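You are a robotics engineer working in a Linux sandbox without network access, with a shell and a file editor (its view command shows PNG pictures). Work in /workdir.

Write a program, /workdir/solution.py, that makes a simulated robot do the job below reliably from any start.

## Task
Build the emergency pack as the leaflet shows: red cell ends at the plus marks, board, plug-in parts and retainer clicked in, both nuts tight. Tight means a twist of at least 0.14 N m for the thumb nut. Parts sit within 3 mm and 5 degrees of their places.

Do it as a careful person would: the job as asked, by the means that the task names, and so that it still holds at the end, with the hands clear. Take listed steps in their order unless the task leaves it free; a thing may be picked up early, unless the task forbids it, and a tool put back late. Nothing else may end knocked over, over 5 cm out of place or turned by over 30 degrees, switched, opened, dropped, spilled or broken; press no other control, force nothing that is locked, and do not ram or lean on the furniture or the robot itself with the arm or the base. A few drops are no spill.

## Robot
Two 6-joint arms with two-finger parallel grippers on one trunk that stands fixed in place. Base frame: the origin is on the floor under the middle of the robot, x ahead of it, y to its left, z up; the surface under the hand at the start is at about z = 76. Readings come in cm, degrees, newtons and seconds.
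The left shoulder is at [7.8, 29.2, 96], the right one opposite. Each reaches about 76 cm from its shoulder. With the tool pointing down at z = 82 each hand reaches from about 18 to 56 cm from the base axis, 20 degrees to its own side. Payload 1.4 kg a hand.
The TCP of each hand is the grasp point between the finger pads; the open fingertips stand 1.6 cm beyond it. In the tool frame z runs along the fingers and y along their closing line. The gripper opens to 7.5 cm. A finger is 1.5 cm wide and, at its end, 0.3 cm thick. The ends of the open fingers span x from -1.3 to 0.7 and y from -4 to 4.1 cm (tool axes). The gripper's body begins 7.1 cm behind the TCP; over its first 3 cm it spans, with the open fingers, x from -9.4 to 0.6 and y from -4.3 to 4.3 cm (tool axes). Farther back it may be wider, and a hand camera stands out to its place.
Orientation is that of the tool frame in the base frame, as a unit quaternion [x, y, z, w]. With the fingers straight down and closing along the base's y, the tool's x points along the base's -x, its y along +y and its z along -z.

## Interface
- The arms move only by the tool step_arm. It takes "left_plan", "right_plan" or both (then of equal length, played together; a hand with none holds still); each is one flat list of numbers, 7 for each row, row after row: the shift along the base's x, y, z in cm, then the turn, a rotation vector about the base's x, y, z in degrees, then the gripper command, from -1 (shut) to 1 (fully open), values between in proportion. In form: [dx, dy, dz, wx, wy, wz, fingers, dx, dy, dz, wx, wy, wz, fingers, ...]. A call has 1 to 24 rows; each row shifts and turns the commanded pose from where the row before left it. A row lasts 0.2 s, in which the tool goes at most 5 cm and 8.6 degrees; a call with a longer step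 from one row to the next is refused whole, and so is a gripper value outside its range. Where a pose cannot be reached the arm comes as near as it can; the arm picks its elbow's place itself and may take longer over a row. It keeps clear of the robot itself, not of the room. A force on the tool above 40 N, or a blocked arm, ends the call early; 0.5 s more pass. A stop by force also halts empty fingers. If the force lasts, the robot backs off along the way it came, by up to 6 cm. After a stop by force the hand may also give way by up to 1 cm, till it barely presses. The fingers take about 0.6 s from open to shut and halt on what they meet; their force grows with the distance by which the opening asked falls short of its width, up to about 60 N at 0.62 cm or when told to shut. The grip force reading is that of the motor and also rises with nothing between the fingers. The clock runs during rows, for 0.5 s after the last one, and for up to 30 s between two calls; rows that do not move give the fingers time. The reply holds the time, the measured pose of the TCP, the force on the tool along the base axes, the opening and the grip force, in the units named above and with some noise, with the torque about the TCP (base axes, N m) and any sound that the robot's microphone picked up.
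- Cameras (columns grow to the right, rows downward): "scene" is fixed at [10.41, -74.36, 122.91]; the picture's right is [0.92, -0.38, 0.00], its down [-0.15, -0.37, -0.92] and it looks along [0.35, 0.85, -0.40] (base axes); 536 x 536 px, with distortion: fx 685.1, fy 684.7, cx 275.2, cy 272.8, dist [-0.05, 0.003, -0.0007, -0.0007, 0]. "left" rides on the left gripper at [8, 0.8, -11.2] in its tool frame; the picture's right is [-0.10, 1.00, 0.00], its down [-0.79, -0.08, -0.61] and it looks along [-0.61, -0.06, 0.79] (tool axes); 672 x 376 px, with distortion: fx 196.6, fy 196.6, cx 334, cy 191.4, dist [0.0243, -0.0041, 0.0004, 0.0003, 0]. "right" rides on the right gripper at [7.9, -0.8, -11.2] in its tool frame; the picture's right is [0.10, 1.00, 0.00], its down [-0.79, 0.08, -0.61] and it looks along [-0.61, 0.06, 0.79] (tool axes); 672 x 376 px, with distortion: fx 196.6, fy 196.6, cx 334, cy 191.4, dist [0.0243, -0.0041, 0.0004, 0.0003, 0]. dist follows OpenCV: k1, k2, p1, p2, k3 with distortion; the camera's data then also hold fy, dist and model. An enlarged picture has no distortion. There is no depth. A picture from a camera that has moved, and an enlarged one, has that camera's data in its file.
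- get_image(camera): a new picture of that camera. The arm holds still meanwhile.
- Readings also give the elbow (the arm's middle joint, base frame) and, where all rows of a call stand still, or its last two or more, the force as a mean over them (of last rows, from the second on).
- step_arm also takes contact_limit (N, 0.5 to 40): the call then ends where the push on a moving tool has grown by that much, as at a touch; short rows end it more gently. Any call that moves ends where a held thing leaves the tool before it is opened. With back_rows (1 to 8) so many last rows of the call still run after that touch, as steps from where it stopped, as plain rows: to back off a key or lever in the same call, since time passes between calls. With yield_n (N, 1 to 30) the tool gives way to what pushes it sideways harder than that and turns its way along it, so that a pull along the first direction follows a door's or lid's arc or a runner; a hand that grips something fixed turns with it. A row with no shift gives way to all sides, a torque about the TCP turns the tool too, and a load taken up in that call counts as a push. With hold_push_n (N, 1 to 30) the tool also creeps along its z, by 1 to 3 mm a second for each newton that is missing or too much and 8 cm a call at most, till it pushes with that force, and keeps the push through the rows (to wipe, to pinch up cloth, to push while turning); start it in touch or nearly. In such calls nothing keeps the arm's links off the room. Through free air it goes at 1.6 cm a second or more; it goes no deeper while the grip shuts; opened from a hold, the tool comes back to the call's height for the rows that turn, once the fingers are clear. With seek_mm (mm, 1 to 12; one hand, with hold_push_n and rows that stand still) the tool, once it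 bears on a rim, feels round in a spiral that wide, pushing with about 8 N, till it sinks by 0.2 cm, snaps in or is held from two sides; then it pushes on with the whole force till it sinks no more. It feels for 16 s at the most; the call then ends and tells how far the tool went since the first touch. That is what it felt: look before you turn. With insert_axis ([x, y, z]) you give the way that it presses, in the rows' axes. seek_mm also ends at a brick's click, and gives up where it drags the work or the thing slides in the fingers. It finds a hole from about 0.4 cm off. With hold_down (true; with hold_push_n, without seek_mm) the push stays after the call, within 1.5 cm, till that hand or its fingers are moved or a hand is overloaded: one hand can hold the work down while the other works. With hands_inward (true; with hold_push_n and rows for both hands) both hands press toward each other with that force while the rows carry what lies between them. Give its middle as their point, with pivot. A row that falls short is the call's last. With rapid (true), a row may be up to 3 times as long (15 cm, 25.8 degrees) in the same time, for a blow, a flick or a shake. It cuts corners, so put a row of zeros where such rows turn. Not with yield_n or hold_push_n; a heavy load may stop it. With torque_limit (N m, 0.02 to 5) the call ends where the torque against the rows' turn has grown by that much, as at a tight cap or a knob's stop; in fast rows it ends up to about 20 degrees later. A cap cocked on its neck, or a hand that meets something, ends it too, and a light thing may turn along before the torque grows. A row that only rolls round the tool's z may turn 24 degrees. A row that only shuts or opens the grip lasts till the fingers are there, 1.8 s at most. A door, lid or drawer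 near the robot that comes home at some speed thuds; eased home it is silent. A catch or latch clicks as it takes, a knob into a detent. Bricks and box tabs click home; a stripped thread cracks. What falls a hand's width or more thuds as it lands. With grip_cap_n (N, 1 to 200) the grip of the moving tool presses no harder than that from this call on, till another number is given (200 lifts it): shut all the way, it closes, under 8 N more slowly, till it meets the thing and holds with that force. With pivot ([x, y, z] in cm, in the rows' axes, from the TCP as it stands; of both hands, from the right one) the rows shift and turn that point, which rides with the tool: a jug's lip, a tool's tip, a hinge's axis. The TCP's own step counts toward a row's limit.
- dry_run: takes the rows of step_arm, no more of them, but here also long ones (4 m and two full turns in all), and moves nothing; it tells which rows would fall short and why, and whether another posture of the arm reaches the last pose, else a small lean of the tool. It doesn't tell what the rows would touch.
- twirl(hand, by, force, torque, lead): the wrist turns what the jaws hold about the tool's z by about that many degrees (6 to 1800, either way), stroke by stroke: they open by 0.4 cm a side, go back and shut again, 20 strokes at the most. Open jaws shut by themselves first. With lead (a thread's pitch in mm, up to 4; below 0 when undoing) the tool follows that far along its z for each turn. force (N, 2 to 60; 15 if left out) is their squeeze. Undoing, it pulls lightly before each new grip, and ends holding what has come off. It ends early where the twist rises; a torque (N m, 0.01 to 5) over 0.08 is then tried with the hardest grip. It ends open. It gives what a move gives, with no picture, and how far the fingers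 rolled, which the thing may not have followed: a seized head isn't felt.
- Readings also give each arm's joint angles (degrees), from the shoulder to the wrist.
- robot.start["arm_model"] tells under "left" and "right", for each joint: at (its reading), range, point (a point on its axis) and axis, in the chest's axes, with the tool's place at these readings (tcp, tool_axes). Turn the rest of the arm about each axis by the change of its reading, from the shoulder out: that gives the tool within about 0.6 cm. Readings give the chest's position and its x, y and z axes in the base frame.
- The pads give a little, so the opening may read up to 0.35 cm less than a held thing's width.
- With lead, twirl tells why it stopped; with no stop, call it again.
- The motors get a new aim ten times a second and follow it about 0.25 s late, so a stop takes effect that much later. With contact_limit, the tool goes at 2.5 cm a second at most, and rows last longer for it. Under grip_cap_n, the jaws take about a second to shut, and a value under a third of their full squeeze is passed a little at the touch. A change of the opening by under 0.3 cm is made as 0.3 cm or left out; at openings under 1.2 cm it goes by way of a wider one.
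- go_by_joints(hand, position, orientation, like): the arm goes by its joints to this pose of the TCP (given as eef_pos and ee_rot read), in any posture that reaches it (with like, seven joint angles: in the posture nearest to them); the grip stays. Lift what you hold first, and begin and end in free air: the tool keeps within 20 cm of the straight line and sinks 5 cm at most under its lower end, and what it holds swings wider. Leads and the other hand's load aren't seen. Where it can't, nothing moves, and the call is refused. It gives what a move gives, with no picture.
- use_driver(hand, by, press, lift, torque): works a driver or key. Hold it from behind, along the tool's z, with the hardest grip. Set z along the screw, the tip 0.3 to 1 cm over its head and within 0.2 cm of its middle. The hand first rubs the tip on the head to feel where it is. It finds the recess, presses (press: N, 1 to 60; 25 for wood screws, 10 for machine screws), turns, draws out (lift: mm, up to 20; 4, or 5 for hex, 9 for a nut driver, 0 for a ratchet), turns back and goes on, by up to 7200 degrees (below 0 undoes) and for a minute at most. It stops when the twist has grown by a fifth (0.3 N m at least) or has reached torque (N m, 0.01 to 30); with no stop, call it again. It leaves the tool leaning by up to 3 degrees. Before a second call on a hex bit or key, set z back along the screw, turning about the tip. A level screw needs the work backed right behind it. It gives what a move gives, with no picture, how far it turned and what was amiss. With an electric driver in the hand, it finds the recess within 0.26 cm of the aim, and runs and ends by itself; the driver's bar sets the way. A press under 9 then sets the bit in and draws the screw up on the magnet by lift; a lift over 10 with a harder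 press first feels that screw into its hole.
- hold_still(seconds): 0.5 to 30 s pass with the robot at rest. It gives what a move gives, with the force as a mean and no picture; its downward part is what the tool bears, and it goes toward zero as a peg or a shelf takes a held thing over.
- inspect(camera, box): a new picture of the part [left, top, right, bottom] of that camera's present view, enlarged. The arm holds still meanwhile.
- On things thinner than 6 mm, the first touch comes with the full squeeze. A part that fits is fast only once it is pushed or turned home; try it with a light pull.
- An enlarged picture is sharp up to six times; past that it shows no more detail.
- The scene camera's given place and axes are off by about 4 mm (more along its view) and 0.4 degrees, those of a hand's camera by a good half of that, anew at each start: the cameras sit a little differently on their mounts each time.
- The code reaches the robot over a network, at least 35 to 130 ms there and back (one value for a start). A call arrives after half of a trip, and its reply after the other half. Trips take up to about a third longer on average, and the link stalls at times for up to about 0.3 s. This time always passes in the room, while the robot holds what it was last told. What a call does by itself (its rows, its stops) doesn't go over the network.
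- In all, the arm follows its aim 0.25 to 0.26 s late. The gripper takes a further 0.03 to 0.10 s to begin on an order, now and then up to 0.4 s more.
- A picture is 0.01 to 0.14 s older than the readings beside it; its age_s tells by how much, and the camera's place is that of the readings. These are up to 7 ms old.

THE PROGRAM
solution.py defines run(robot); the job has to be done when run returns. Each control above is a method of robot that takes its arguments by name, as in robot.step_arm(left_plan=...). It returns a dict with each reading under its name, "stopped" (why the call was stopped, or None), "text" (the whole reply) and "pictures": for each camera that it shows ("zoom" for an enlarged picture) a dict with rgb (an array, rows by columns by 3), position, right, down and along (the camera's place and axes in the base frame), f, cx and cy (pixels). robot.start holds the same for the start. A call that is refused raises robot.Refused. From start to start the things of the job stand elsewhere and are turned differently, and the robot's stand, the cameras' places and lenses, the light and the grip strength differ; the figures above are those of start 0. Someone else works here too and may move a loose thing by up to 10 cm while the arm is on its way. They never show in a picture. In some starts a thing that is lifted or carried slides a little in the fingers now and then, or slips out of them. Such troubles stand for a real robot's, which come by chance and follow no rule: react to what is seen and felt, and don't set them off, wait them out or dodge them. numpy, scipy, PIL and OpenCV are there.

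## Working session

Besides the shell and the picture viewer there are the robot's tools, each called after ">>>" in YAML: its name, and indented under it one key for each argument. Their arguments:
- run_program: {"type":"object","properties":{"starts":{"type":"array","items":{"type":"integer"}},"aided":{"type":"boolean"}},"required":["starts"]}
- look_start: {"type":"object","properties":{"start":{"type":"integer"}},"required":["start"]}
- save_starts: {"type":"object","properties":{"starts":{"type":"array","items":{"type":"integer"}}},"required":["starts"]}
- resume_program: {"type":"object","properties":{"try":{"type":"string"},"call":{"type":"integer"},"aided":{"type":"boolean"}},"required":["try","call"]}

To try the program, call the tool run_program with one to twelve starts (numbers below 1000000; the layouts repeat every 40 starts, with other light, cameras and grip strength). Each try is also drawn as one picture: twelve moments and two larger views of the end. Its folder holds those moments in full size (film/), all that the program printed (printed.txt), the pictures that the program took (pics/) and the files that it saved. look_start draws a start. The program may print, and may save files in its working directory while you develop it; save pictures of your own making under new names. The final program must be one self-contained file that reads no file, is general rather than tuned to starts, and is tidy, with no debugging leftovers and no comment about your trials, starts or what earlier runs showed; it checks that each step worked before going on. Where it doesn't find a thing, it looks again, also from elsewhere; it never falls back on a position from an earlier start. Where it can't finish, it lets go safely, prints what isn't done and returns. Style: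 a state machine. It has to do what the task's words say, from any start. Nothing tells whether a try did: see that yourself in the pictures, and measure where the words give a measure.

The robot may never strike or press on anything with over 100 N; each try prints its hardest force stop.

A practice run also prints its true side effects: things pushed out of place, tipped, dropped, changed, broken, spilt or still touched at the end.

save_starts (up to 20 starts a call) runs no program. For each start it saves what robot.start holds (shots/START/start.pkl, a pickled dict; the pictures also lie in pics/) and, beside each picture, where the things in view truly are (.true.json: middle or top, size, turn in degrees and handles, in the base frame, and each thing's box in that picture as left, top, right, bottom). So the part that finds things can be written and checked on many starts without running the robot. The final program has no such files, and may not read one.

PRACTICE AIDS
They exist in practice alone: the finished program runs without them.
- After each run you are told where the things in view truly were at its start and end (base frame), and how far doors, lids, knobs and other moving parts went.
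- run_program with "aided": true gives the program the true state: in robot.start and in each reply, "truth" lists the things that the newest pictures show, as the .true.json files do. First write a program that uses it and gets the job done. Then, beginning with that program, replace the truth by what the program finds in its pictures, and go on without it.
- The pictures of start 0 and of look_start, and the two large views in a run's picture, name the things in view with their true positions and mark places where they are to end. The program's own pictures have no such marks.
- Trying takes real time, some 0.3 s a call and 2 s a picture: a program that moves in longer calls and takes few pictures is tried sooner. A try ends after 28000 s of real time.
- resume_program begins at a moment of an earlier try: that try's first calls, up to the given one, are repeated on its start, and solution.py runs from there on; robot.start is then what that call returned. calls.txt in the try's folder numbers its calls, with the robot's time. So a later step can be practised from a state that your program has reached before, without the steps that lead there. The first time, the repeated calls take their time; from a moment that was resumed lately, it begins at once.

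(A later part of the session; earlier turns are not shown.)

```bash
cd /workdir && cat src/k_robot.py src/e_arm.py
```

```text
# ----------------------------------------------------------- moving and seeing

# For the left arm: where the tool goes to view the table, its heading and its lean. The right one mirrors them.
STATIONS = [(30, 32, 99, 0, -10), (33, 16, 98, -60, 5), (42, 12, 97, -25, 15), (44, 34, 97, 10, 15),
            (32, 46, 97, 50, -5)]
PARKING = (28, 45, 96, 0, 0)
SHUT = 0.3


def station(side, x, y, z, yaw, lean):
    return pose([x, -SIDE[side] * y, z], tool_down(-SIDE[side] * yaw, lean))


class Worker:
    """Both arms at the bench: getting about, and finding and measuring things."""

    def __init__(self, robot):
        self.arms = [Arm(robot, side) for side in SIDE]
        self.bench = Bench()
        self.calibration = Calibration({arm.side: arm.kinematics for arm in self.arms})
        self.calibrated = False
        self.random = np.random.default_rng(0)

    def other(self, arm):
        return self.arms[arm is self.arms[0]]

    def free_arms(self):
        return [arm for arm in self.arms if arm.load is None]

    def travel(self, arm, goal, alone=True):
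        """Take the tool to a pose by a way that is clear; tells whether there was one."""
        if alone and not self.other(arm).steadying:
            self.park(self.other(arm))
        for route in itertools.islice(find_route(arm, self.bench.ground(layer=4.2), goal), 3):
            if arm.can_follow(arm.way(route + [arm.reading_for(goal)])):
                arm.arrive(goal, route)
                return True
        return False

    def park(self, arm):
        goal = station(arm.side, *PARKING)
        if np.linalg.norm(gap(arm.pose, goal)[0]) > 6 and not self.travel(arm, goal, alone=False):
            raise Trouble(f"the {arm.side} arm finds no way out")

    def seat_camera(self, arm):
        """Find how the hand's camera sits, from a picture of the fingers."""
        arm.grip = 1.5
        self.park(arm)
        for _ in range(4):
            arm.fingers(1.5)
            seat = find_seat(arm.look(apply(arm.pose, -0.7 * X), 3.3), arm.opening)
            if seat is not None:
                arm.kinematics.seat = seat
                return
            arm.line(shifted(arm.pose, [3, 2 * SIDE[arm.side], 0]))
        raise Trouble(f"the {arm.side} camera does not show its fingers")

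    def survey(self, scatter=0.0):
        """Pictures of the whole table; `scatter` moves the stations about."""
        views = []
        for arm in self.free_arms():
            arm.grip, (width, height) = SHUT, arm.image_size
            for place in STATIONS:
                place = place + scatter * self.random.uniform(-1, 1, 5) * [3, 5, 1, 25, 10]
                if self.travel(arm, station(arm.side, *place)):
                    views += [arm.picture(box) for box in ([0, 0, width, height], [16, 0, width / 2 + 16, height / 2],
                                                           [width / 2 - 16, 0, width - 16, height / 2])]
        for arm in self.arms:
            own = [view for view in views if view.posture[0] == arm.side]
            if arm.table_colour is None and own:
                arm.table_colour = table_colour(own)
            for view in own:
                view.table = arm.table_colour
        return views

    def find_marks(self, views):
        """Find the case and the cover, and with them a first calibration; tells whether both arms saw them."""
        for arm in self.arms:
            arm.kinematics.errors = Kinematics.USUAL.copy()
        self.calibration = Calibration({arm.side: arm.kinematics for arm in self.arms})
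        for view in views:
            view.camera = self.calibration.camera(view.posture)
        found = [(name, view, fit) for view in views for name, fit in rough_sightings(view).items()]
        for name, least in MARKS.items():
            fits = [(view, fit) for kind, view, fit in found if kind == name and fit.support > least]
            groups = [[(view, fit) for view, fit in fits if alike(one.pose, fit.pose, 5, 20)] for _, one in fits]
            for view, fit in max(groups, key=lambda group: sum(fit.support - 0.4 for _, fit in group), default=[]):
                self.calibration.add(view, name, fit)
        if len(self.calibration.marks) < len(MARKS):
            return False
        self.calibration.solve()
        for view in views:
            self.sight_marks(view)
        sides = [view.posture[0] for (view, _), miss in self.calibration.solve().items() if miss < 8]
        return all(sides.count(side) >= 3 for side in SIDE)

    def sight_marks(self, view):
        sighted = [self.calibration.sight(view, name) for name in self.calibration.marks]
        if any(sighted):
            self.calibration.solve()
        for name, T in self.calibration.marks.items():
            self.bench.things[name].move(T)
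        return any(sighted)

    def calibrate(self, arm, wanted=7):
        """Look at the marks from the postures that tell the most about the arm's errors; tells which last showed."""
        calibration, good, shown = self.calibration, 0, {}
        weights = np.diag(1 / np.array([0.04, 0.04, 0.06, 0.3, 0.15, 0.1]))
        for attempt in range(2 * wanted):
            name = list(calibration.marks)[attempt % len(calibration.marks)]
            points = apply(calibration.marks[name], KINDS[name].hull[::7])
            tools, sights, costs = viewpoints(arm, self.bench.ground(), points, (22, 28, 35), 5.0)
            gains = {}
            for k in self.random.permutation(np.flatnonzero((costs < costs.min(initial=NEVER) + 3.5)))[:80]:
                posture = arm.side, arm.kinematics.reading(tools[k], arm.play), arm.play
                J = weights @ calibration.slopes(posture, name, calibration.marks[name])
                gains[k] = np.linalg.slogdet(np.eye(6) + J @ calibration.covariance @ J.T)[1] - 0.3 * costs[k]
            if any(self.travel(arm, tools[k]) for k in sorted(gains, key=gains.get, reverse=True)[:4]):
                view = arm.look(apply(calibration.marks[name], KINDS[name].corners), 2.0)
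                good += self.sight_marks(view)
                shown[name] = (view, name) in calibration.sightings
            if good == wanted:
                break
        return shown

    def view_of(self, points, margin, unlike=(), **options):
        """Go where some points can be seen well, if possible unlike in earlier views, and take a picture."""
        ground, choices = self.bench.ground(), []
        for arm in self.free_arms():
            tools, sights, costs = viewpoints(arm, ground, points, **options)
            for view in unlike:
                costs = costs + 5 * ramp(sights @ unit(points.mean(0) - view.camera[:3, 3]), 0.75, 0.95)
            choices += [(costs[k], arm, tools[k]) for k in np.argsort(costs)[:12:3]]
        for _, arm, tool in sorted(choices, key=lambda choice: choice[0]):
            arm.grip = SHUT
            if self.travel(arm, tool):
                view = arm.look(points, margin)
                self.bench.screen(view, points, [])
                return view
        raise OutOfSight("no arm can look there")

    def examine(self, place, things):
        """Look closely at a place; gives whichever of these lost things lies there its pose."""
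        kinds = {thing.kind.shaped(self.bench.assembly(thing)): thing for thing in reversed(things)}
        radius = max(kind.radius for kind in kinds)
        views = [self.view_of(place + circle(0, 0, radius, 0, 8), 1.5)]
        floor = self.bench.floor(place)
        guesses = [guess for kind in kinds for guess in first_guesses(views[0], kind, place, floor, 2.0 + (radius > 6))]
        enough = 0.42 if things[0].name in FIXTURES else 0.58
        for least in (enough - 0.13, enough - 0.08, enough - 0.04):
            ranked = ranked_guesses(guesses)
            merit, best = ranked[0]
            if merit < least:
                return None
            rivals = [score for score, guess in ranked
                      if guess.kind is not best.kind or best.kind.turn_between(guess.pose, best.pose) > 20]
            if len(views) > 1 and merit > enough + 0.1 and merit > max(rivals, default=0) + 0.04:
                break
            points = apply(best.pose, best.kind.hull)
            views.append(self.view_of(points, 0.8, unlike=views))
            guesses = [guess for score, guess in ranked[:6] if score > merit - 0.2]
            silhouettes = {kind: Silhouette(views[-1], kind, points.mean(0)) for kind in kinds if PAINTS[kind.name]}
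            for guess in guesses:
                guess.refine(views[-1], silhouettes.get(guess.kind), 0.7)
        merit, best = ranked_guesses(guesses)[0]
        middle = apply(best.pose, best.kind.centre)
        if merit < enough or any(np.linalg.norm(thing.middle - middle) < 0.7 for thing in self.bench.placed()):
            return None
        kinds[best.kind].move(self.bench.settled(best.kind, best.pose))
        return kinds[best.kind]

    def search(self, thing, tops, everywhere, near=None):
        """Look for a lost thing wherever these top views show its colour."""
        colour = PART_COLOURS.get(thing.kind.name)
        places = likely_places(tops, thing.kind, self.bench.open_ground(tops[0], thing.kind, everywhere))
        for place in (place for place in places if near is None or np.linalg.norm((place - near)[:2]) < 18):
            same = [other for other in self.bench.lost()
                    if other is not thing and colour and PART_COLOURS.get(other.kind.name) == colour]
            with contextlib.suppress(OutOfSight):
                if thing.pose is None:
                    self.examine(place, [thing] + same)

    def search_near(self, thing, everywhere):
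        """Look for a lost thing round the place where it last was."""
        views, points = [], circle(*thing.last[:2], 8 + thing.kind.radius, TABLE_Z + 1, 8)
        with contextlib.suppress(OutOfSight):
            if self.examine(thing.last, [thing]):
                return
            for _ in range(3):
                views.append(self.view_of(points, 5.0, unlike=views, distances=(29, 36, 45)))
        if views:
            self.search(thing, top_views(views), everywhere, thing.last)


# -------------------------------------------------------------------- arms

class Trouble(Exception):
    """A step did not work out."""


class OutOfSight(Trouble):
    """No hand's camera can be brought to show a place."""


PLAY = np.array([0.1, 0.0, 0.0, 0.0, 0.08, 0.0])
RUN_UP = 6 * PLAY
FULL_OPENING = 7.5
SEATED = 0.35                # a part that is no higher than this above its seat has found it


class Kinematics:
    """What lies between an arm's readings and its true pose."""

    # Six each: the joints' offsets, their sag under load, the camera's seat, and the arm's (shift, tilt, reach).
    USUAL = np.array([0, 0, 0, 0, 0, 0, 0, 0.03, 0.08, 0.7, 0.3, 0, 0, 0, 0, 0, 0, 0, 0, 0, 0, 0, -0.4, 0.3])
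    SPREAD = np.array([1, 1.5, 1.5, 2.5, 2.5, 4, 1e-3, 0.06, 0.12, 0.35, 0.7, 1e-3,
                       0.02, 0.04, 0.08, 0.2, 0.2, 0.2, 0.5, 0.4, 0.3, 0.4, 0.6, 0.25])

    def __init__(self, side):
        self.side, self.seat, self.errors = side, camera_mount(side), self.USUAL.copy()

    @property
    def mount(self):
        return nudge(self.seat, self.errors[12:18])

    def outward(self, q):
        return rz(SIDE[self.side] * q[0])[:, 0]

    def base(self, q):
        """How the whole arm is displaced in a posture."""
        at = pose(arm_base(self.side))
        return nudge(at, np.append(self.errors[18:23], 0)) @ shifted(inv(at), self.errors[23] * self.outward(q))

    def drift(self, q, play):
        return self.errors[:6] + self.errors[6:12] * gravity_torques(self.side, q) - play

    def tool(self, q, play):
        return self.base(q) @ forward(self.side, q + self.drift(q, play))

    def reading(self, T, play):
        """The joint readings at which the tool truly has pose T."""
        q = inverse(self.side, shifted(T, 0.1 * (arm_base(self.side) - T[:3, 3])))
        for _ in range(3):
            q = inverse(self.side, inv(self.base(q)) @ T) - self.drift(q, play)
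        return q


class Arm:
    """One arm with its hand and camera. Poses given to it and by it are true ones."""

    def __init__(self, robot, side):
        self.robot, self.side = robot, side
        self.kinematics = Kinematics(side)
        self.q, self.play = None, np.zeros(6)
        self.clicks = 0          # how many it has heard
        self.note(robot.start)
        self.grip = self.opening
        self.load = None         # the thing in the hand
        self.load_width = 0.0
        self.steadying = False   # whether it holds the work down
        self.table_colour = None
        lens = robot.start["pictures"][side]
        self.focus, self.image_centre = float(lens["f"]), np.array([lens["cx"], lens["cy"]], float)
        self.image_size = np.array(lens["rgb"].shape[1::-1], float)

    def note(self, reply):
        self.read = pose(reply[self.side + "_eef_pos"], Rotation.from_quat(reply[self.side + "_ee_rot"]).as_matrix())
        q, coarse = inverse(self.side, self.read), np.delete(reply[self.side + "_joint angles"], 2)
        q = q if np.abs(q - coarse).max() < 1 else coarse
        if self.q is not None:
            self.play = np.clip(self.play + q - self.q, -PLAY, PLAY)
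        self.q = q
        self.opening = reply[self.side + "_opening"]
        self.force = np.array(reply.get(self.side + "_mean force", reply[self.side + "_force"]))
        self.twist = reply[self.side + "_ft_torque"][2]
        self.clicks += any(sound in reply.get("text", "") for sound in ("heard: snap", "heard: click"))
        return reply

    def call(self, control, **arguments):
        try:
            return getattr(self.robot, control)(**arguments)
        except self.robot.Refused as refusal:
            raise Trouble(f"the robot refused: {refusal}") from refusal

    @property
    def pose(self):
        return self.kinematics.tool(self.q, self.play)

    @property
    def camera(self):
        return self.pose @ self.kinematics.mount

    @property
    def command(self):
        return float(np.clip(2 * self.grip / FULL_OPENING - 1, -1, 1))

    def reading_for(self, T):
        q = self.kinematics.reading(T, self.play)
        if np.isnan(q).any():
            raise Trouble("a pose lies out of reach")
        change = q - self.q
        return q + np.where(np.abs(change) > 0.3 * PLAY, np.sign(change) * PLAY - self.play, 0)

    def rows(self, rows):
        """Play rows of shift and turn with the present grip."""
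        for first in range(0, len(rows), 24):
            plan = [float(v) for row in rows[first:first + 24] for v in (*row, self.command)]
            reply = self.note(self.call("step_arm", **{self.side + "_plan": plan}))
            if reply["stopped"]:
                raise Trouble(f"the {self.side} arm was {reply['stopped']}")

    def way(self, angles, step=4.0, turn=8.0):
        """The poses, at most `step` and `turn` apart, on the way through these joint readings."""
        poses, q = [self.read], self.q
        for goal in angles:
            probes = [forward(self.side, q + (goal - q) * f) for f in np.linspace(0, 1, 9)]
            lengths = np.linalg.norm([gap(a, b) for a, b in zip(probes, probes[1:])], axis=2)
            count = max(1, math.ceil(8 * (lengths / [step, turn]).max()))
            poses += [forward(self.side, q + (goal - q) * k / count) for k in range(1, count + 1)]
            q = goal
        return poses

    def can_follow(self, poses):
        """Whether the robot expects to get through these poses."""
        poses = [poses[k] for k in np.linspace(0, len(poses) - 1, min(len(poses), 25)).round().astype(int)]
        plan = [float(v) for a, b in zip(poses, poses[1:]) for v in (*np.concatenate(gap(a, b)), self.command)]
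        try:
            reply = self.robot.dry_run(**{self.side + "_plan": plan})
        except self.robot.Refused:
            return False
        return not any("fall short" in key for key in reply)

    def follow(self, poses):
        self.rows([np.concatenate(gap(a, b)) for a, b in zip(poses, poses[1:])])

    def line(self, T, step=1.5, turn=6.0):
        """Go straight to a pose."""
        shift, twist = gap(self.read, forward(self.side, self.reading_for(T)))
        count = max(1, math.ceil(np.linalg.norm(shift) / step), math.ceil(np.linalg.norm(twist) / turn))
        self.rows([np.append(shift, twist) / count] * count)

    def arrive(self, T, route):
        """Go by some joint readings to a pose, at last slowly and always from the side that settles the play."""
        self.follow(self.way(route + [self.reading_for(T) - RUN_UP]))
        if np.linalg.norm(gap(self.pose, T)[0]) > 2.5:
            raise Trouble(f"the {self.side} arm did not get there")
        self.line(T, 0.2, 0.3)

    def shift(self, by):
        self.rows([np.append(by, np.zeros(3))])

    def settle(self, T, within=0.05, tries=5):
        """Go straight to a pose and take up what the soft joints leave over."""
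        for _ in range(tries):
            shift, twist = gap(self.pose, T)
            if np.linalg.norm(shift) > 0.4 or np.linalg.norm(twist) > 8 * within:
                self.line(T)
            elif np.linalg.norm(shift * [1, 1, 0.3]) > within:
                self.shift(0.6 * shift)

    def descend(self, T, step=0.25, force=4.0):
        """Go down to a pose step by step; tells whether something stopped the hand with this force."""
        free, lag, push = self.force[2], 0.0, 0.0
        while self.pose[2, 3] > T[2, 3] + 0.06 and not (lag > 0.2 and push > force or lag > 4):
            left = T[:3, 3] - self.pose[:3, 3]
            move = np.append(0.5 * left[:2] * (push < 3), max(left[2], -step))
            self.shift(move)
            lag += self.pose[2, 3] - T[2, 3] + left[2] - move[2]
            push = self.force[2] - free
        stopped = lag > 0.2 and push > force or lag > 4
        give = max(lag, 0.2) / max(push, 4)
        for _ in range(4):
            if self.force[2] - free > 3 and lag > 0.15:
                self.shift(Z * give * (self.force[2] - free - 1))
        return stopped

    def push(self, z, entry, most):
        """Push down for the tool to get to height z, gently while above `entry`; it ends at a click."""
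        free, clicks = self.force[2], self.clicks
        for _ in range(50):
            left, force = self.pose[2, 3] - z, self.force[2] - free
            if self.clicks > clicks or force > np.interp(left, [SEATED, entry], [most, min(most, 8)]) or left < -0.7:
                break
            self.shift(-Z * (0.25 if force > 12 else 0.15))
        return self.force[2] - free

    def ease(self, force):
        """Take back a push of this force."""
        free = self.force[2] - force
        for _ in range(8):
            if self.force[2] - free > 2.5:
                self.shift(Z * (self.force[2] - free) / 25)

    def fingers(self, opening):
        self.grip = opening
        self.rows([np.zeros(6)])

    def rest(self, seconds=0.5):
        return self.note(self.call("hold_still", seconds=seconds))

    def picture(self, box):
        """An enlarged picture of a part of the hand camera's view."""
        reply = self.call("inspect", camera=self.side, box=[int(round(v)) for v in box])
        view = View(reply["pictures"]["zoom"], self.camera)
        view.posture, view.table, view.own_screens = (self.side, self.q, self.play), self.table_colour, 2
        tool = inv(self.kinematics.mount)
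        view.screens = [(fingers_shape(self.opening), tool, 0.08), (GRIPPER_BODY, tool, 0.2)]
        return view

    def look(self, points, margin=0.5, most=6.0):
        """A picture, enlarged as far as it still shows these points."""
        seen = apply(inv(self.camera), np.reshape(points, (-1, 3)))
        depth = np.maximum(seen[:, 2:], 3.0)
        pixels, pad = seen[:, :2] / depth * self.focus + self.image_centre, margin / depth * self.focus
        low, high = np.clip([(pixels - pad).min(0), (pixels + pad).max(0)], 0, self.image_size)
        size = self.image_size * np.clip(((high - low) / self.image_size).max(), 1 / most, 1)
        corner = np.clip((low + high - size) / 2, 0, self.image_size - size)
        return self.picture([*corner, *(corner + size)])
```

```bash
cd /workdir && cat src/f_parts.py src/g_planning.py
```

```text
# ------------------------------------------------------------------- parts

def finger_points():
    """Points on the rims of both fingers: x, z, side, share of the spare opening, and thickness."""
    points = []
    for z in (1.6, 1.35, 1.1, 0.8, 0.5, 0.2, -0.2, -0.6, -1.1, -1.6, -2.2, -2.9, -3.6, -4.3, -5.0, -5.8):
        back, front, _, outer = (np.interp(-z, -FINGER[:, 0], FINGER[:, k]) for k in range(1, 5))
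        back = min(back, np.interp(-z, [-1.6, 5.8], [0.0, -9.5]))
        for x in np.linspace(back, front, 4 if z == 1.6 else 2):
            points += [(x, z, side, share, share * outer) for side in (-1, 1) for share in (0, 0.5, 1)]
    return np.array(points).T


FINGER_POINTS = finger_points()
BODY_POINTS = np.vstack([grid([-9.4, 0.6], np.linspace(-4.3, 4.3, 6), [-7.1, -10.1, -14]),
                         grid(np.linspace(-7.9, -0.9, 5), [-4.3, 4.3], [-7.1]),
                         grid([-8.5, -0.5], [-4, 0, 4], [-18, -22]), grid([3, 5.5], [-1, 1], [-12]),
                         grid([-1.3, 1.3], [-2.1, 0, 2.1], [-2.2, 0.6]) @ ry(37.7) + [7.95, 0, -11.22]])


def place_fingers(widths, spare):
    """Finger points in the tool frame, as they sweep from `widths` to `spare` more on each side."""
    x, z, side, share, thickness = FINGER_POINTS
    y = side * (np.asarray(widths, float)[..., None] / 2 + share * spare + thickness)
    return np.stack(np.broadcast_arrays(x, y, z), -1)


def carried(poses, points):
    """Points given in the frames of an array of poses."""
    return points @ poses[:, :3, :3].transpose(0, 2, 1) + poses[:, None, :3, 3]


class Kind:
    """What a sort of thing is like: how it can lie, its symmetry and where it can be pinched."""

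    def __init__(self, name, rests, others=(), turns=(0,), spin=None, pinches=()):
        self.name, self.shape = name, SHAPES[name]
        self.rests = list(rests)                      # rotations in which it may be put down
        self.lies = self.rests + list(others)         # and in which it may be found
        self.turns = [pose(rotation=rz(a)) for a in turns]
        self.spin = spin                              # of a round thing: its axis, and one across it
        self.pinches = pinches                        # point, closing axis, width, depths, cost
        self.corners = self.shape.corners()
        low, high = self.corners.min(0), self.corners.max(0)
        self.centre, self.radius = (low + high) / 2, float(np.linalg.norm(high - low) / 2)
        self.reach = float(np.linalg.norm(self.corners[self.corners[:, 2] < 0.2, :2], axis=1).max())     # of its foot
        self.hull = grid(*[np.linspace(a, b, 2 + int((b - a) / 1.5)) for a, b in zip(low, high)])
        self._grasps = None

    def shaped(self, shape):
        """This kind with another shape, as it has with parts fitted."""
        if shape is self.shape:
            return self
        kind = copy.copy(self)
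        kind.shape, kind._grasps = shape, None
        return kind

    def lying(self, rotation, place, floor=TABLE_Z):
        """Its pose when it lies so turned, with its middle over `place`."""
        middle = rotation @ self.centre
        return pose([place[0] - middle[0], place[1] - middle[1], floor - (self.corners @ rotation[2]).min()], rotation)

    def turn_between(self, A, B):
        """The angle between two poses, leaving out turns that make no difference."""
        if self.name in ("cell", "nut"):
            return angle_between(A[:3, :3] @ self.spin[0], B[:3, :3] @ self.spin[0])
        return min(np.linalg.norm(gap(A, B @ turn)[1]) for turn in self.turns)

    def squared(self, T, across=None):
        """The pose of a round thing, spun till its cross axis is level or lies along `across`."""
        if self.spin is None:
            return T
        axis, cross = (T[:3, :3] @ v for v in self.spin)
        if across is None and abs(axis[2]) > 0.8:
            return T
        wanted = np.cross(axis, Z) if across is None else across
        angle = math.degrees(math.atan2(np.cross(cross, wanted) @ axis, cross @ wanted))
        angle = angle if across is None else wrap(2 * angle) / 2
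        return T @ pose(rotation=rot(self.spin[0] * angle))

    def grasps(self):
        """Tool poses in the thing's frame, with their widths and costs."""
        if self._grasps is None:
            found = []
            for point, axis, width, depths, cost in self.pinches:
                first = unit(np.cross(axis, Z)) if abs(axis[2]) < 0.9 else X
                for angle, sign, depth in itertools.product(range(0, 360, 5), (-1, 1), depths):
                    z, y = rot(axis * angle) @ first, sign * axis
                    if self.rests[1:] or self.lies[1:] or self.spin or z[2] < -0.55:
                        R = np.column_stack([np.cross(y, z), y, z])
                        tip = [0.0 if self.name == "nut" else 0.085, 0.0, 1.6 - depth]
                        found.append((pose(point - R @ tip, R), width, cost + max(depths) - depth))
            poses, widths, costs = (np.array(column) for column in zip(*found))
            hand = np.concatenate([place_fingers(widths + 0.26, 0.3),
                                   np.broadcast_to(BODY_POINTS, (len(poses),) + BODY_POINTS.shape)], 1)
            free = np.array([self.shape.depth_inside(p).max() < -0.08 for p in carried(poses, hand)])
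            self._grasps = poses[free], widths[free], costs[free]
        return self._grasps


def all_kinds():
    level, on_head = np.eye(3), rx(180)
    wide, narrow = [ry(90), ry(-90)], [rx(90), rx(-90)]
    around = [rz(a) @ X for a in range(0, 180, 30)]
    kinds = [Kind("rest", [level], turns=(0, 180)), Kind("block", [level])]
    for name, (_, half_x, half_y) in PLUGS.items():
        if name == "button":
            pinches = [((0, 0, z), axis, 1.1, depths, cost) for axis in (X, Y)
                       for z, depths, cost in ((2.0, (0.0, 0.2, 0.35), 0.0), (2.7, (0.3,), 0.2))]
            pinches.append(((0, 0, 1.7), Z, 3.4, (0.0, 0.3), 1.5))
            kinds.append(Kind(name, [level] + wide, [on_head], range(0, 360, 90), (Z, Y), pinches))
        else:
            pinches = [((0, 0, 1.35), Y, 2 * half_y + 0.4, (0.0, 0.15, 0.3), 0.0),
                       ((0, 0, 1.35), X, 2 * half_x + 0.4, (0.0, 0.3), 0.0), ((0, 0, 1.0), Z, 2.0, (0.0, 0.3), 1.0)]
            kinds.append(Kind(name, [level] + wide, [narrow[0], on_head], (0, 180), None, pinches))
    pinches = [((0, 0, 2.5), X, 3.6, (0.0, 0.15, 0.3), 0.0), ((0, 0, 2.5), Y, 1.04, (0.3,), 0.0),
               ((0, 0, 0.85), X, 3.2, (0.0, 0.35), 0.5), ((0, 0, 2.29), Z, 1.22, (0.3,), 1.5)]
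    kinds.append(Kind("retainer", [level] + narrow, [on_head], (0, 180), None, pinches))
    pinches = [((0, 0, 0), X, 2 * CELL_RADIUS, (0.3,), 0.0), ((0, 0, 0), Y, 5.0, (0.15, 0.4), 1.0)]
    kinds.append(Kind("cell", [level], [], (0,), (Y, X), pinches))
    pinches = [((0, 0, 0.8), axis, 2.16, (0.2, 0.5), 0.0) for axis in around] + [((0, 0, 0.65), Z, 1.3, (0.4,), 1.0)]
    kinds.append(Kind("nut", [level], [wide[0]], range(0, 360, 30), (Z, Y), pinches))
    pinches = [((-0.8, 0, 1.5), axis, 2.2, (0.1, 0.4, 0.8), 0.0) for axis in (X, Y)]
    kinds.append(Kind("board", [level], pinches=pinches))
    pinches = [((x, 0, 1.5), Y, 5.8, (0.3, 0.9), 0.15 * abs(x)) for x in range(-8, 9, 4)]
    kinds.append(Kind("cover", [level], pinches=pinches))
    pinches = [((x, 0, 0.7), Y, 5.8, (0.1, 0.5), 0.1 * abs(x)) for x in range(-8, 9, 4)]
    pinches += [((k * POST_X, 0, 2.8), axis, 1.1, (0.5,), 2.0) for k in (-1, 1) for axis in around]
    kinds.append(Kind("case", [level], pinches=pinches))
    return {kind.name: kind for kind in kinds}


KINDS = all_kinds()
FIXTURES = ("rest", "block")


class Thing:
    """A thing on the bench. A part has a seat: its pose, when fitted, in the frame of its host."""

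    def __init__(self, name, kind, host=None, seat=None):
        self.name, self.kind = name, KINDS[kind]
        self.host, self.seat = host, seat
        self.seen = None         # its pose when last seen loose; None while it is lost
        self.last = None         # where it was when it got lost
        self.missing = False     # whether the search for it was given up
        self.fitted = False
        self.fast = False        # whether it has clicked in or is tight
        self.in_hand = None      # its pose in the tool frame while it is held
        self.gripped = None      # and that pose as it followed from the grip

    @property
    def pose(self):
        return self.seen if not self.fitted else None if self.host.pose is None else self.home

    @property
    def held(self):
        return self.host.held if self.fitted else self.in_hand is not None

    @property
    def done(self):
        return self.fitted and (self.fast or self.kind.name != "nut")

    def lose(self, place=None):
        """Note that it is not where it was thought to be; a fitted part is lost with its host."""
        if self.fitted:
            return self.host.lose()
        self.last = self.middle if place is None else np.append(place[:2], TABLE_Z + 1)
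        self.seen = self.in_hand = None

    def unfit(self):
        """Note that it is not in its seat after all."""
        self.seen, self.fitted = self.home, False
        self.lose()

    def move(self, T):
        """Note a new pose; a fitted part takes its host along."""
        if self.fitted:
            self.host.move(T @ inv(self.seat))
        else:
            self.seen = T

    @property
    def middle(self):
        return apply(self.pose, self.kind.centre)

    @property
    def home(self):
        return self.host.pose @ self.seat


def all_things():
    """The case, its parts in the leaflet's order, and the fixtures."""
    case = Thing("case", "case")
    board = Thing("board", "board", case, pose([BOARD_X, 0, BOARD_Z]))
    things = [case, board] + [Thing(name, name, board, pose([x, 0, 0.3])) for name, (x, _, _) in PLUGS.items()]
    things += [Thing(f"cell {k + 1}", "cell", case, pose([x, 0, 0.4 + CELL_RADIUS])) for k, x in enumerate(CELL_XS)]
    things += [Thing("retainer", "retainer", case, pose([CELL_BAY_X, 0, 0.2])),
               Thing("cover", "cover", case, pose([0, 0, 1.3]))]
    things += [Thing(f"nut {k + 1}", "nut", case, pose([x, 0, COVER_TOP])) for k, x in enumerate((POST_X, -POST_X))]
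    return {thing.name: thing for thing in things + [Thing("rest", "rest"), Thing("block", "block")]}


# ---------------------------------------------------------------- planning

CHART_LOW, CHART_CELLS, CHART_STEP = np.array([0.0, -75.0]), (1000, 1500), 0.1
TRUNK_X, TRUNK_Y = 15.0, 45.0
NEVER = 1e6
TRANSFER_COST = 3.0


def chart_cells(points):
    cells = ((points[..., :2] - CHART_LOW) / CHART_STEP + 0.5).astype(np.int32)
    return np.clip(cells[..., 0], 0, CHART_CELLS[0] - 1), np.clip(cells[..., 1], 0, CHART_CELLS[1] - 1)


def paint(chart, points, value):
    """Fill the outline of some points on a chart of the table."""
    fill(chart, (points[:, 1::-1] - CHART_LOW[::-1]) / CHART_STEP, value)


class Ground:
    """The heights of all that stands on the table, and the free room between."""

    def __init__(self, solids, table, reserved=None):
        self.heights = np.full(CHART_CELLS, TABLE_Z, np.float32)
        for corners in sorted(solids, key=lambda c: c[:, 2].max()):
            paint(self.heights, corners, corners[:, 2].max())
        paint(self.heights, rectangle(0, TRUNK_X, -TRUNK_Y, TRUNK_Y, 0), 130.0)
        self.near, self.wide = (cv2.dilate(self.heights, np.ones((k, k), np.uint8)) for k in (7, 21))
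        free = ((self.heights <= TABLE_Z) & table).astype(np.uint8)
        if reserved is not None:
            paint(free, reserved, 0)
        self.room = cv2.distanceTransform(free, cv2.DIST_L2, 5) * CHART_STEP

    @staticmethod
    def above(chart, points):
        """The least height of each set of points over a chart."""
        return (points[..., 2] - chart[chart_cells(points)]).min(-1)

    def hand_cost(self, tools, widths, spare=0.22):
        """What speaks against each of these tool poses for a grip: NEVER where the hand would touch."""
        costs = np.zeros(len(tools))
        for first in range(0, len(tools), 4000):
            part = slice(first, first + 4000)
            T = tools[part].astype(np.float32)
            body = carried(T, BODY_POINTS.astype(np.float32))
            over = self.above(self.wide, body)
            tight = self.above(self.heights, carried(T, place_fingers(widths[part], spare + 0.05).astype(np.float32)))
            loose = self.above(self.near, carried(T, place_fingers(widths[part], spare + 0.3).astype(np.float32)))
            costs[part] = (NEVER * ((tight < 0.07) | (over < 0.4)) + 1.5 * (loose < 0.07) + np.maximum(1.2 - over, 0)
                           + 0.3 * np.maximum(21 - np.minimum(body[..., 0].min(1), T[:, 0, 3] - 2), 0))
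        return costs


def reach_cost(arm, ground, tools):
    """What speaks against each of these tool poses for an arm: NEVER where it can't get there and back up."""
    raised = tools.copy()
    raised[:, 2, 3] += 2.5
    room = np.full(len(tools), 99.0)
    for T in (raised, tools):
        q = inverse(arm.side, T) - arm.kinematics.errors[:6]
        room = np.minimum(room, np.nan_to_num(np.minimum(q - JOINT_LOW, JOINT_HIGH - q).min(-1), nan=-99.0))
    azimuth, pitch = np.radians(np.nan_to_num([SIDE[arm.side] * q[:, 0], q[:, 1:4].sum(1)]))
    axis = np.column_stack([np.cos(pitch) * np.cos(azimuth), np.cos(pitch) * np.sin(azimuth), -np.sin(pitch)])
    motor = carried(tools, -WRIST_TO_TCP[None]) - axis[:, None] * np.array([[0], [4.5], [9]]) - 4 * Z
    return NEVER * ((room < 2.5) | (ground.above(ground.wide, motor) < 0.5)) + (np.maximum(16 - room, 0) / 10) ** 2


def grip_costs(arms, ground, tools, widths, most_lean=57.0):
    """The cost of each tool pose for each arm."""
    lean = np.degrees(np.arccos(np.clip(-tools[:, 2, 2], -1, 1)))
    costs = np.full((len(arms), len(tools)), NEVER)
    tried = np.flatnonzero((lean < most_lean) & (np.abs(tools[:, 2, 1]) < 0.45))
    reach = np.array([reach_cost(arm, ground, tools[tried]) for arm in arms])
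    reached = reach.min(0) < NEVER
    tried = tried[reached]
    costs[:, tried] = (reach[:, reached] + ground.hand_cost(tools[tried], widths[tried])
                       + 1.5 * (lean[tried] / most_lean) ** 4 + 0.01 * lean[tried] + 4 * np.abs(tools[tried, 2, 1]))
    return costs


def radius_cost(side, places, best=38.0):
    radius = np.linalg.norm(places[..., :2] - arm_base(side)[:2], axis=-1)
    return (np.maximum(radius - best, 0) / 5) ** 2 + (np.maximum(28 - radius, 0) / 4) ** 2


def free_places(thing, ground):
    """Poses in which a thing could be put down, for either arm or for both, and their costs."""
    kind, spots = thing.kind, grid(np.arange(22, 62, 2.0), np.arange(-56, 57, 2.0))
    left, right = (radius_cost(side, spots) for side in SIDE)
    detour = 0.02 * np.linalg.norm(spots - thing.middle[:2], axis=1) + 0.4 * np.maximum(27 - spots[:, 0], 0)
    poses, costs = [], []
    for rest, yaw in itertools.product(kind.rests, range(0, 360, 30)):
        R = rz(yaw) @ rest
        room = ground.room[chart_cells(spots[:, None] + ((kind.hull - kind.centre) @ R.T)[:, :2])].min(1)
        cost = NEVER * (room < 1.2) + 0.25 * np.maximum(7 - room, 0) + np.maximum(2.5 - room, 0) + detour
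        chosen = set()
        for reach in (left, right, 0.5 * (left + right)):
            best = (cost + reach).argmin()
            chosen |= {best, (cost + reach + NEVER * (np.linalg.norm(spots - spots[best], axis=1) < 9)).argmin()}
        poses += [kind.lying(R, spots[k]) for k in chosen if cost[k] < NEVER]
        costs += [0.5 * cost[k] for k in chosen if cost[k] < NEVER]
    return np.array(poses).reshape(-1, 4, 4), np.array(costs)


WORK_SPOTS = np.array([[x, 0, 0] for x in (-POST_X, CELL_XS[0], CELL_XS[2], -1.4, 2.2, 6.4, 10.4, POST_X)])
WORK_RADIUS = 47.5


def work_cost(poses, slack):
    """How awkward it is to work on the case at each of these poses; NEVER where a seat is out of reach.

    Each post has to be in reach of the arm on its side, since the other one holds the pack for the nut.
    """
    spots = carried(poses, WORK_SPOTS)
    radii = [np.linalg.norm(spots[..., :2] - arm_base(side)[:2], axis=-1) for side in SIDE]
    leftmost, every = np.where(poses[:, 1, 0] > 0, -1, 0), np.arange(len(poses))
    farthest = np.max([np.min(radii, 0).max(1), radii[0][every, leftmost], radii[1][every, -1 - leftmost]], 0)
    cost = np.min([radius_cost(side, spots, 40.0) for side in SIDE], 0) + 0.4 * np.maximum(28 - spots[..., 0], 0)
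    return 2 * cost.mean(1) + NEVER * (farthest > WORK_RADIUS + slack)


def find_workplace(case, ground, movable):
    """The best pose for the case on this ground, if need be in the place of some movable things."""
    spots, best = grid(np.arange(24, 54, 1.5), np.arange(-45, 46, 1.5), [TABLE_Z]), (NEVER, None)
    outline = case.kind.hull[case.kind.hull[:, 2] == 0]
    for yaw in range(0, 360, 10):
        poses = np.tile(pose(rotation=rz(yaw)), (len(spots), 1, 1))
        poses[:, :3, 3] = spots
        room = ground.room[chart_cells(carried(poses, outline))].min(1)
        cost = work_cost(poses, -0.7) + NEVER * (room < 1.2) + 0.3 * np.maximum(4 - room, 0)
        cost += 0.03 * np.linalg.norm(spots - case.pose[:3, 3], axis=1) + abs(wrap(yaw - heading(case.pose[:, 0]))) / 40
        for thing in movable:
            room = distance_from_case(poses, thing)
            cost += 2 * TRANSFER_COST * (room < CASE_ROOM + 0.5) + 0.3 * np.clip(5 - room, 0, 3)
        best = min(best, (cost.min(), poses[cost.argmin()]), key=lambda item: item[0])
    return best[1]


CASE_ROOM = 1.7


def distance_from_case(poses, thing):
    """How far a thing lies from the case at each of these poses."""
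    points = (apply(thing.pose, thing.kind.hull) - poses[:, None, :3, 3]) @ poses[:, :3, :2]
    return np.linalg.norm(np.maximum(np.abs(points) - KINDS["case"].corners.max(0)[:2], 0), axis=2).min(1)


class Plan:
    """The cheapest way to bring a thing to one of its goals, if need be by putting it down in between."""

    def __init__(self, thing, shape, arms, ground):
        self.thing, self.arms, self.ground = thing, arms, ground
        self.grasps, self.widths, self.grasp_costs = thing.kind.shaped(shape).grasps()
        self.places, self.values = free_places(thing, ground)
        self.between = self.costs(self.places)
        self.to_go = (self.between + self.values[:, None, None]).min(0, initial=NEVER)
        self.goals, self.goal_lean, self.goal_arms = np.empty((0, 4, 4)), 0.0, []

    def aim_at(self, goals, lean, arms):
        """Set the goals, for some arms and with the tool leaning that much at most; else any free place will do."""
        self.goals, self.goal_lean, self.goal_arms = np.array(goals), lean, arms
        self.to_go = self.costs(self.goals, lean).min(0) + [[NEVER * (arm not in arms)] for arm in self.arms]
        place_costs = self.values + TRANSFER_COST
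        for _ in range(3):
            self.values = place_costs + (self.between + self.to_go + self.grasp_costs).min((1, 2), initial=NEVER)
            self.to_go = np.minimum(self.to_go, (self.between + self.values[:, None, None]).min(0, initial=NEVER))

    def costs(self, places, most_lean=57.0):
        """Costs by place, arm and grasp."""
        tools = (places[:, None] @ self.grasps).reshape(-1, 4, 4)
        costs = grip_costs(self.arms, self.ground, tools, np.tile(self.widths, len(places)), most_lean)
        return costs.reshape(len(self.arms), len(places), len(self.grasps)).transpose(1, 0, 2)

    def picks(self):
        """Ways to pick the thing up where it lies, best first: cost, arm, tool pose and width."""
        here = self.thing.kind.squared(self.thing.pose)
        costs = self.costs(here[None])[0] + self.grasp_costs + self.to_go
        order = zip(*np.unravel_index(np.argsort(costs, axis=None), costs.shape))
        return [(costs[a, k], self.arms[a], here @ self.grasps[k], self.widths[k])
                for a, k in order if costs[a, k] < NEVER]

    def destinations(self, arm):
        """Where to take the thing as it sits in this hand, best first: cost, pose, and whether it is a goal."""
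        kind, held = self.thing.kind, self.thing.in_hand
        spun = inv(held) @ kind.squared(held, Y)
        found = []
        for places, values, lean, final in ((self.goals, NEVER * (arm not in self.goal_arms), self.goal_lean + 5, True),
                                            (self.places @ inv(spun), self.values, 60.0, False)):
            tools = pose(0.12 * Z) @ places @ inv(held)
            costs = grip_costs([arm], self.ground, tools, np.full(len(tools), arm.opening), lean)[0] + values
            if final and kind.name == "nut":
                costs += 0.02 * (SIDE[arm.side] * inverse(arm.side, tools)[:, 5] + 180) - 1.2 * (costs < NEVER)
            found += [(cost, place, final) for cost, place in zip(costs, places) if cost < NEVER]
        return sorted(found, key=lambda item: item[0])


def hand_points(arm):
    """Points all over a hand and what it holds, in the tool frame."""
    points = [BODY_POINTS, place_fingers(max(arm.opening, arm.grip), 0)[::3]]
    if arm.load is not None:
        points.append(apply(arm.load.in_hand, arm.load.kind.hull))
    return np.vstack(points)


def raised_reading(arm, T, height):
    """Joint readings for a pose raised by `height`, or for the nearest that the arm can take."""
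    inward = np.append(unit(arm_base(arm.side)[:2] - T[:2, 3]), 0)
    low = high = np.clip(np.nan_to_num(arm.kinematics.reading(T, arm.play)), JOINT_LOW + 1, JOINT_HIGH - 1)
    for back in np.arange(0, 20, 0.5):
        q = arm.kinematics.reading(shifted(T, height * Z + back * inward), arm.play)
        if not np.isnan(q).any() and q[2] > JOINT_LOW[2] + min(1 + height, 12):
            return np.clip(q, np.minimum(JOINT_LOW + 4, low), np.maximum(JOINT_HIGH - 4, high))
    raise Trouble("a pose lies out of reach")


def find_route(arm, ground, goal):
    """Joint readings that lead up, across and down to a tool pose, clear of all on the table."""
    points = hand_points(arm)
    start = arm.pose
    least = [max(1.2 - ground.above(ground.wide, apply(T, points)), 0) for T in (start, goal)]
    for extra in (0, 1.5, 3, 5, 8, 11, 15):
        level = max(start[2, 3] + least[0], goal[2, 3] + least[1]) if extra > 3 else 0
        legs = []
        for T, need in zip((start, goal), least):
            height = min(max(need, level - T[2, 3]) + extra, 22.0)
            legs.append([raised_reading(arm, T, h) for h in np.linspace(0, height, 1 + math.ceil(height / 2.5))])
        first, last = legs[0][-1], legs[1][-1]
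        for corner in ([], [np.append(first[0], last[1:])], [np.append(last[0], first[1:])]):
            stops = [first] + corner + [last]
            tools = np.array([arm.kinematics.tool(q, arm.play) for a, b in zip(stops, stops[1:])
                              for q in np.linspace(a, b, 3 + int(np.abs(b - a).max() / 1.5))])
            if ground.above(ground.wide, carried(tools, points)).min() > 1.0:
                yield legs[0][1:] + corner + legs[1][:0:-1]
```

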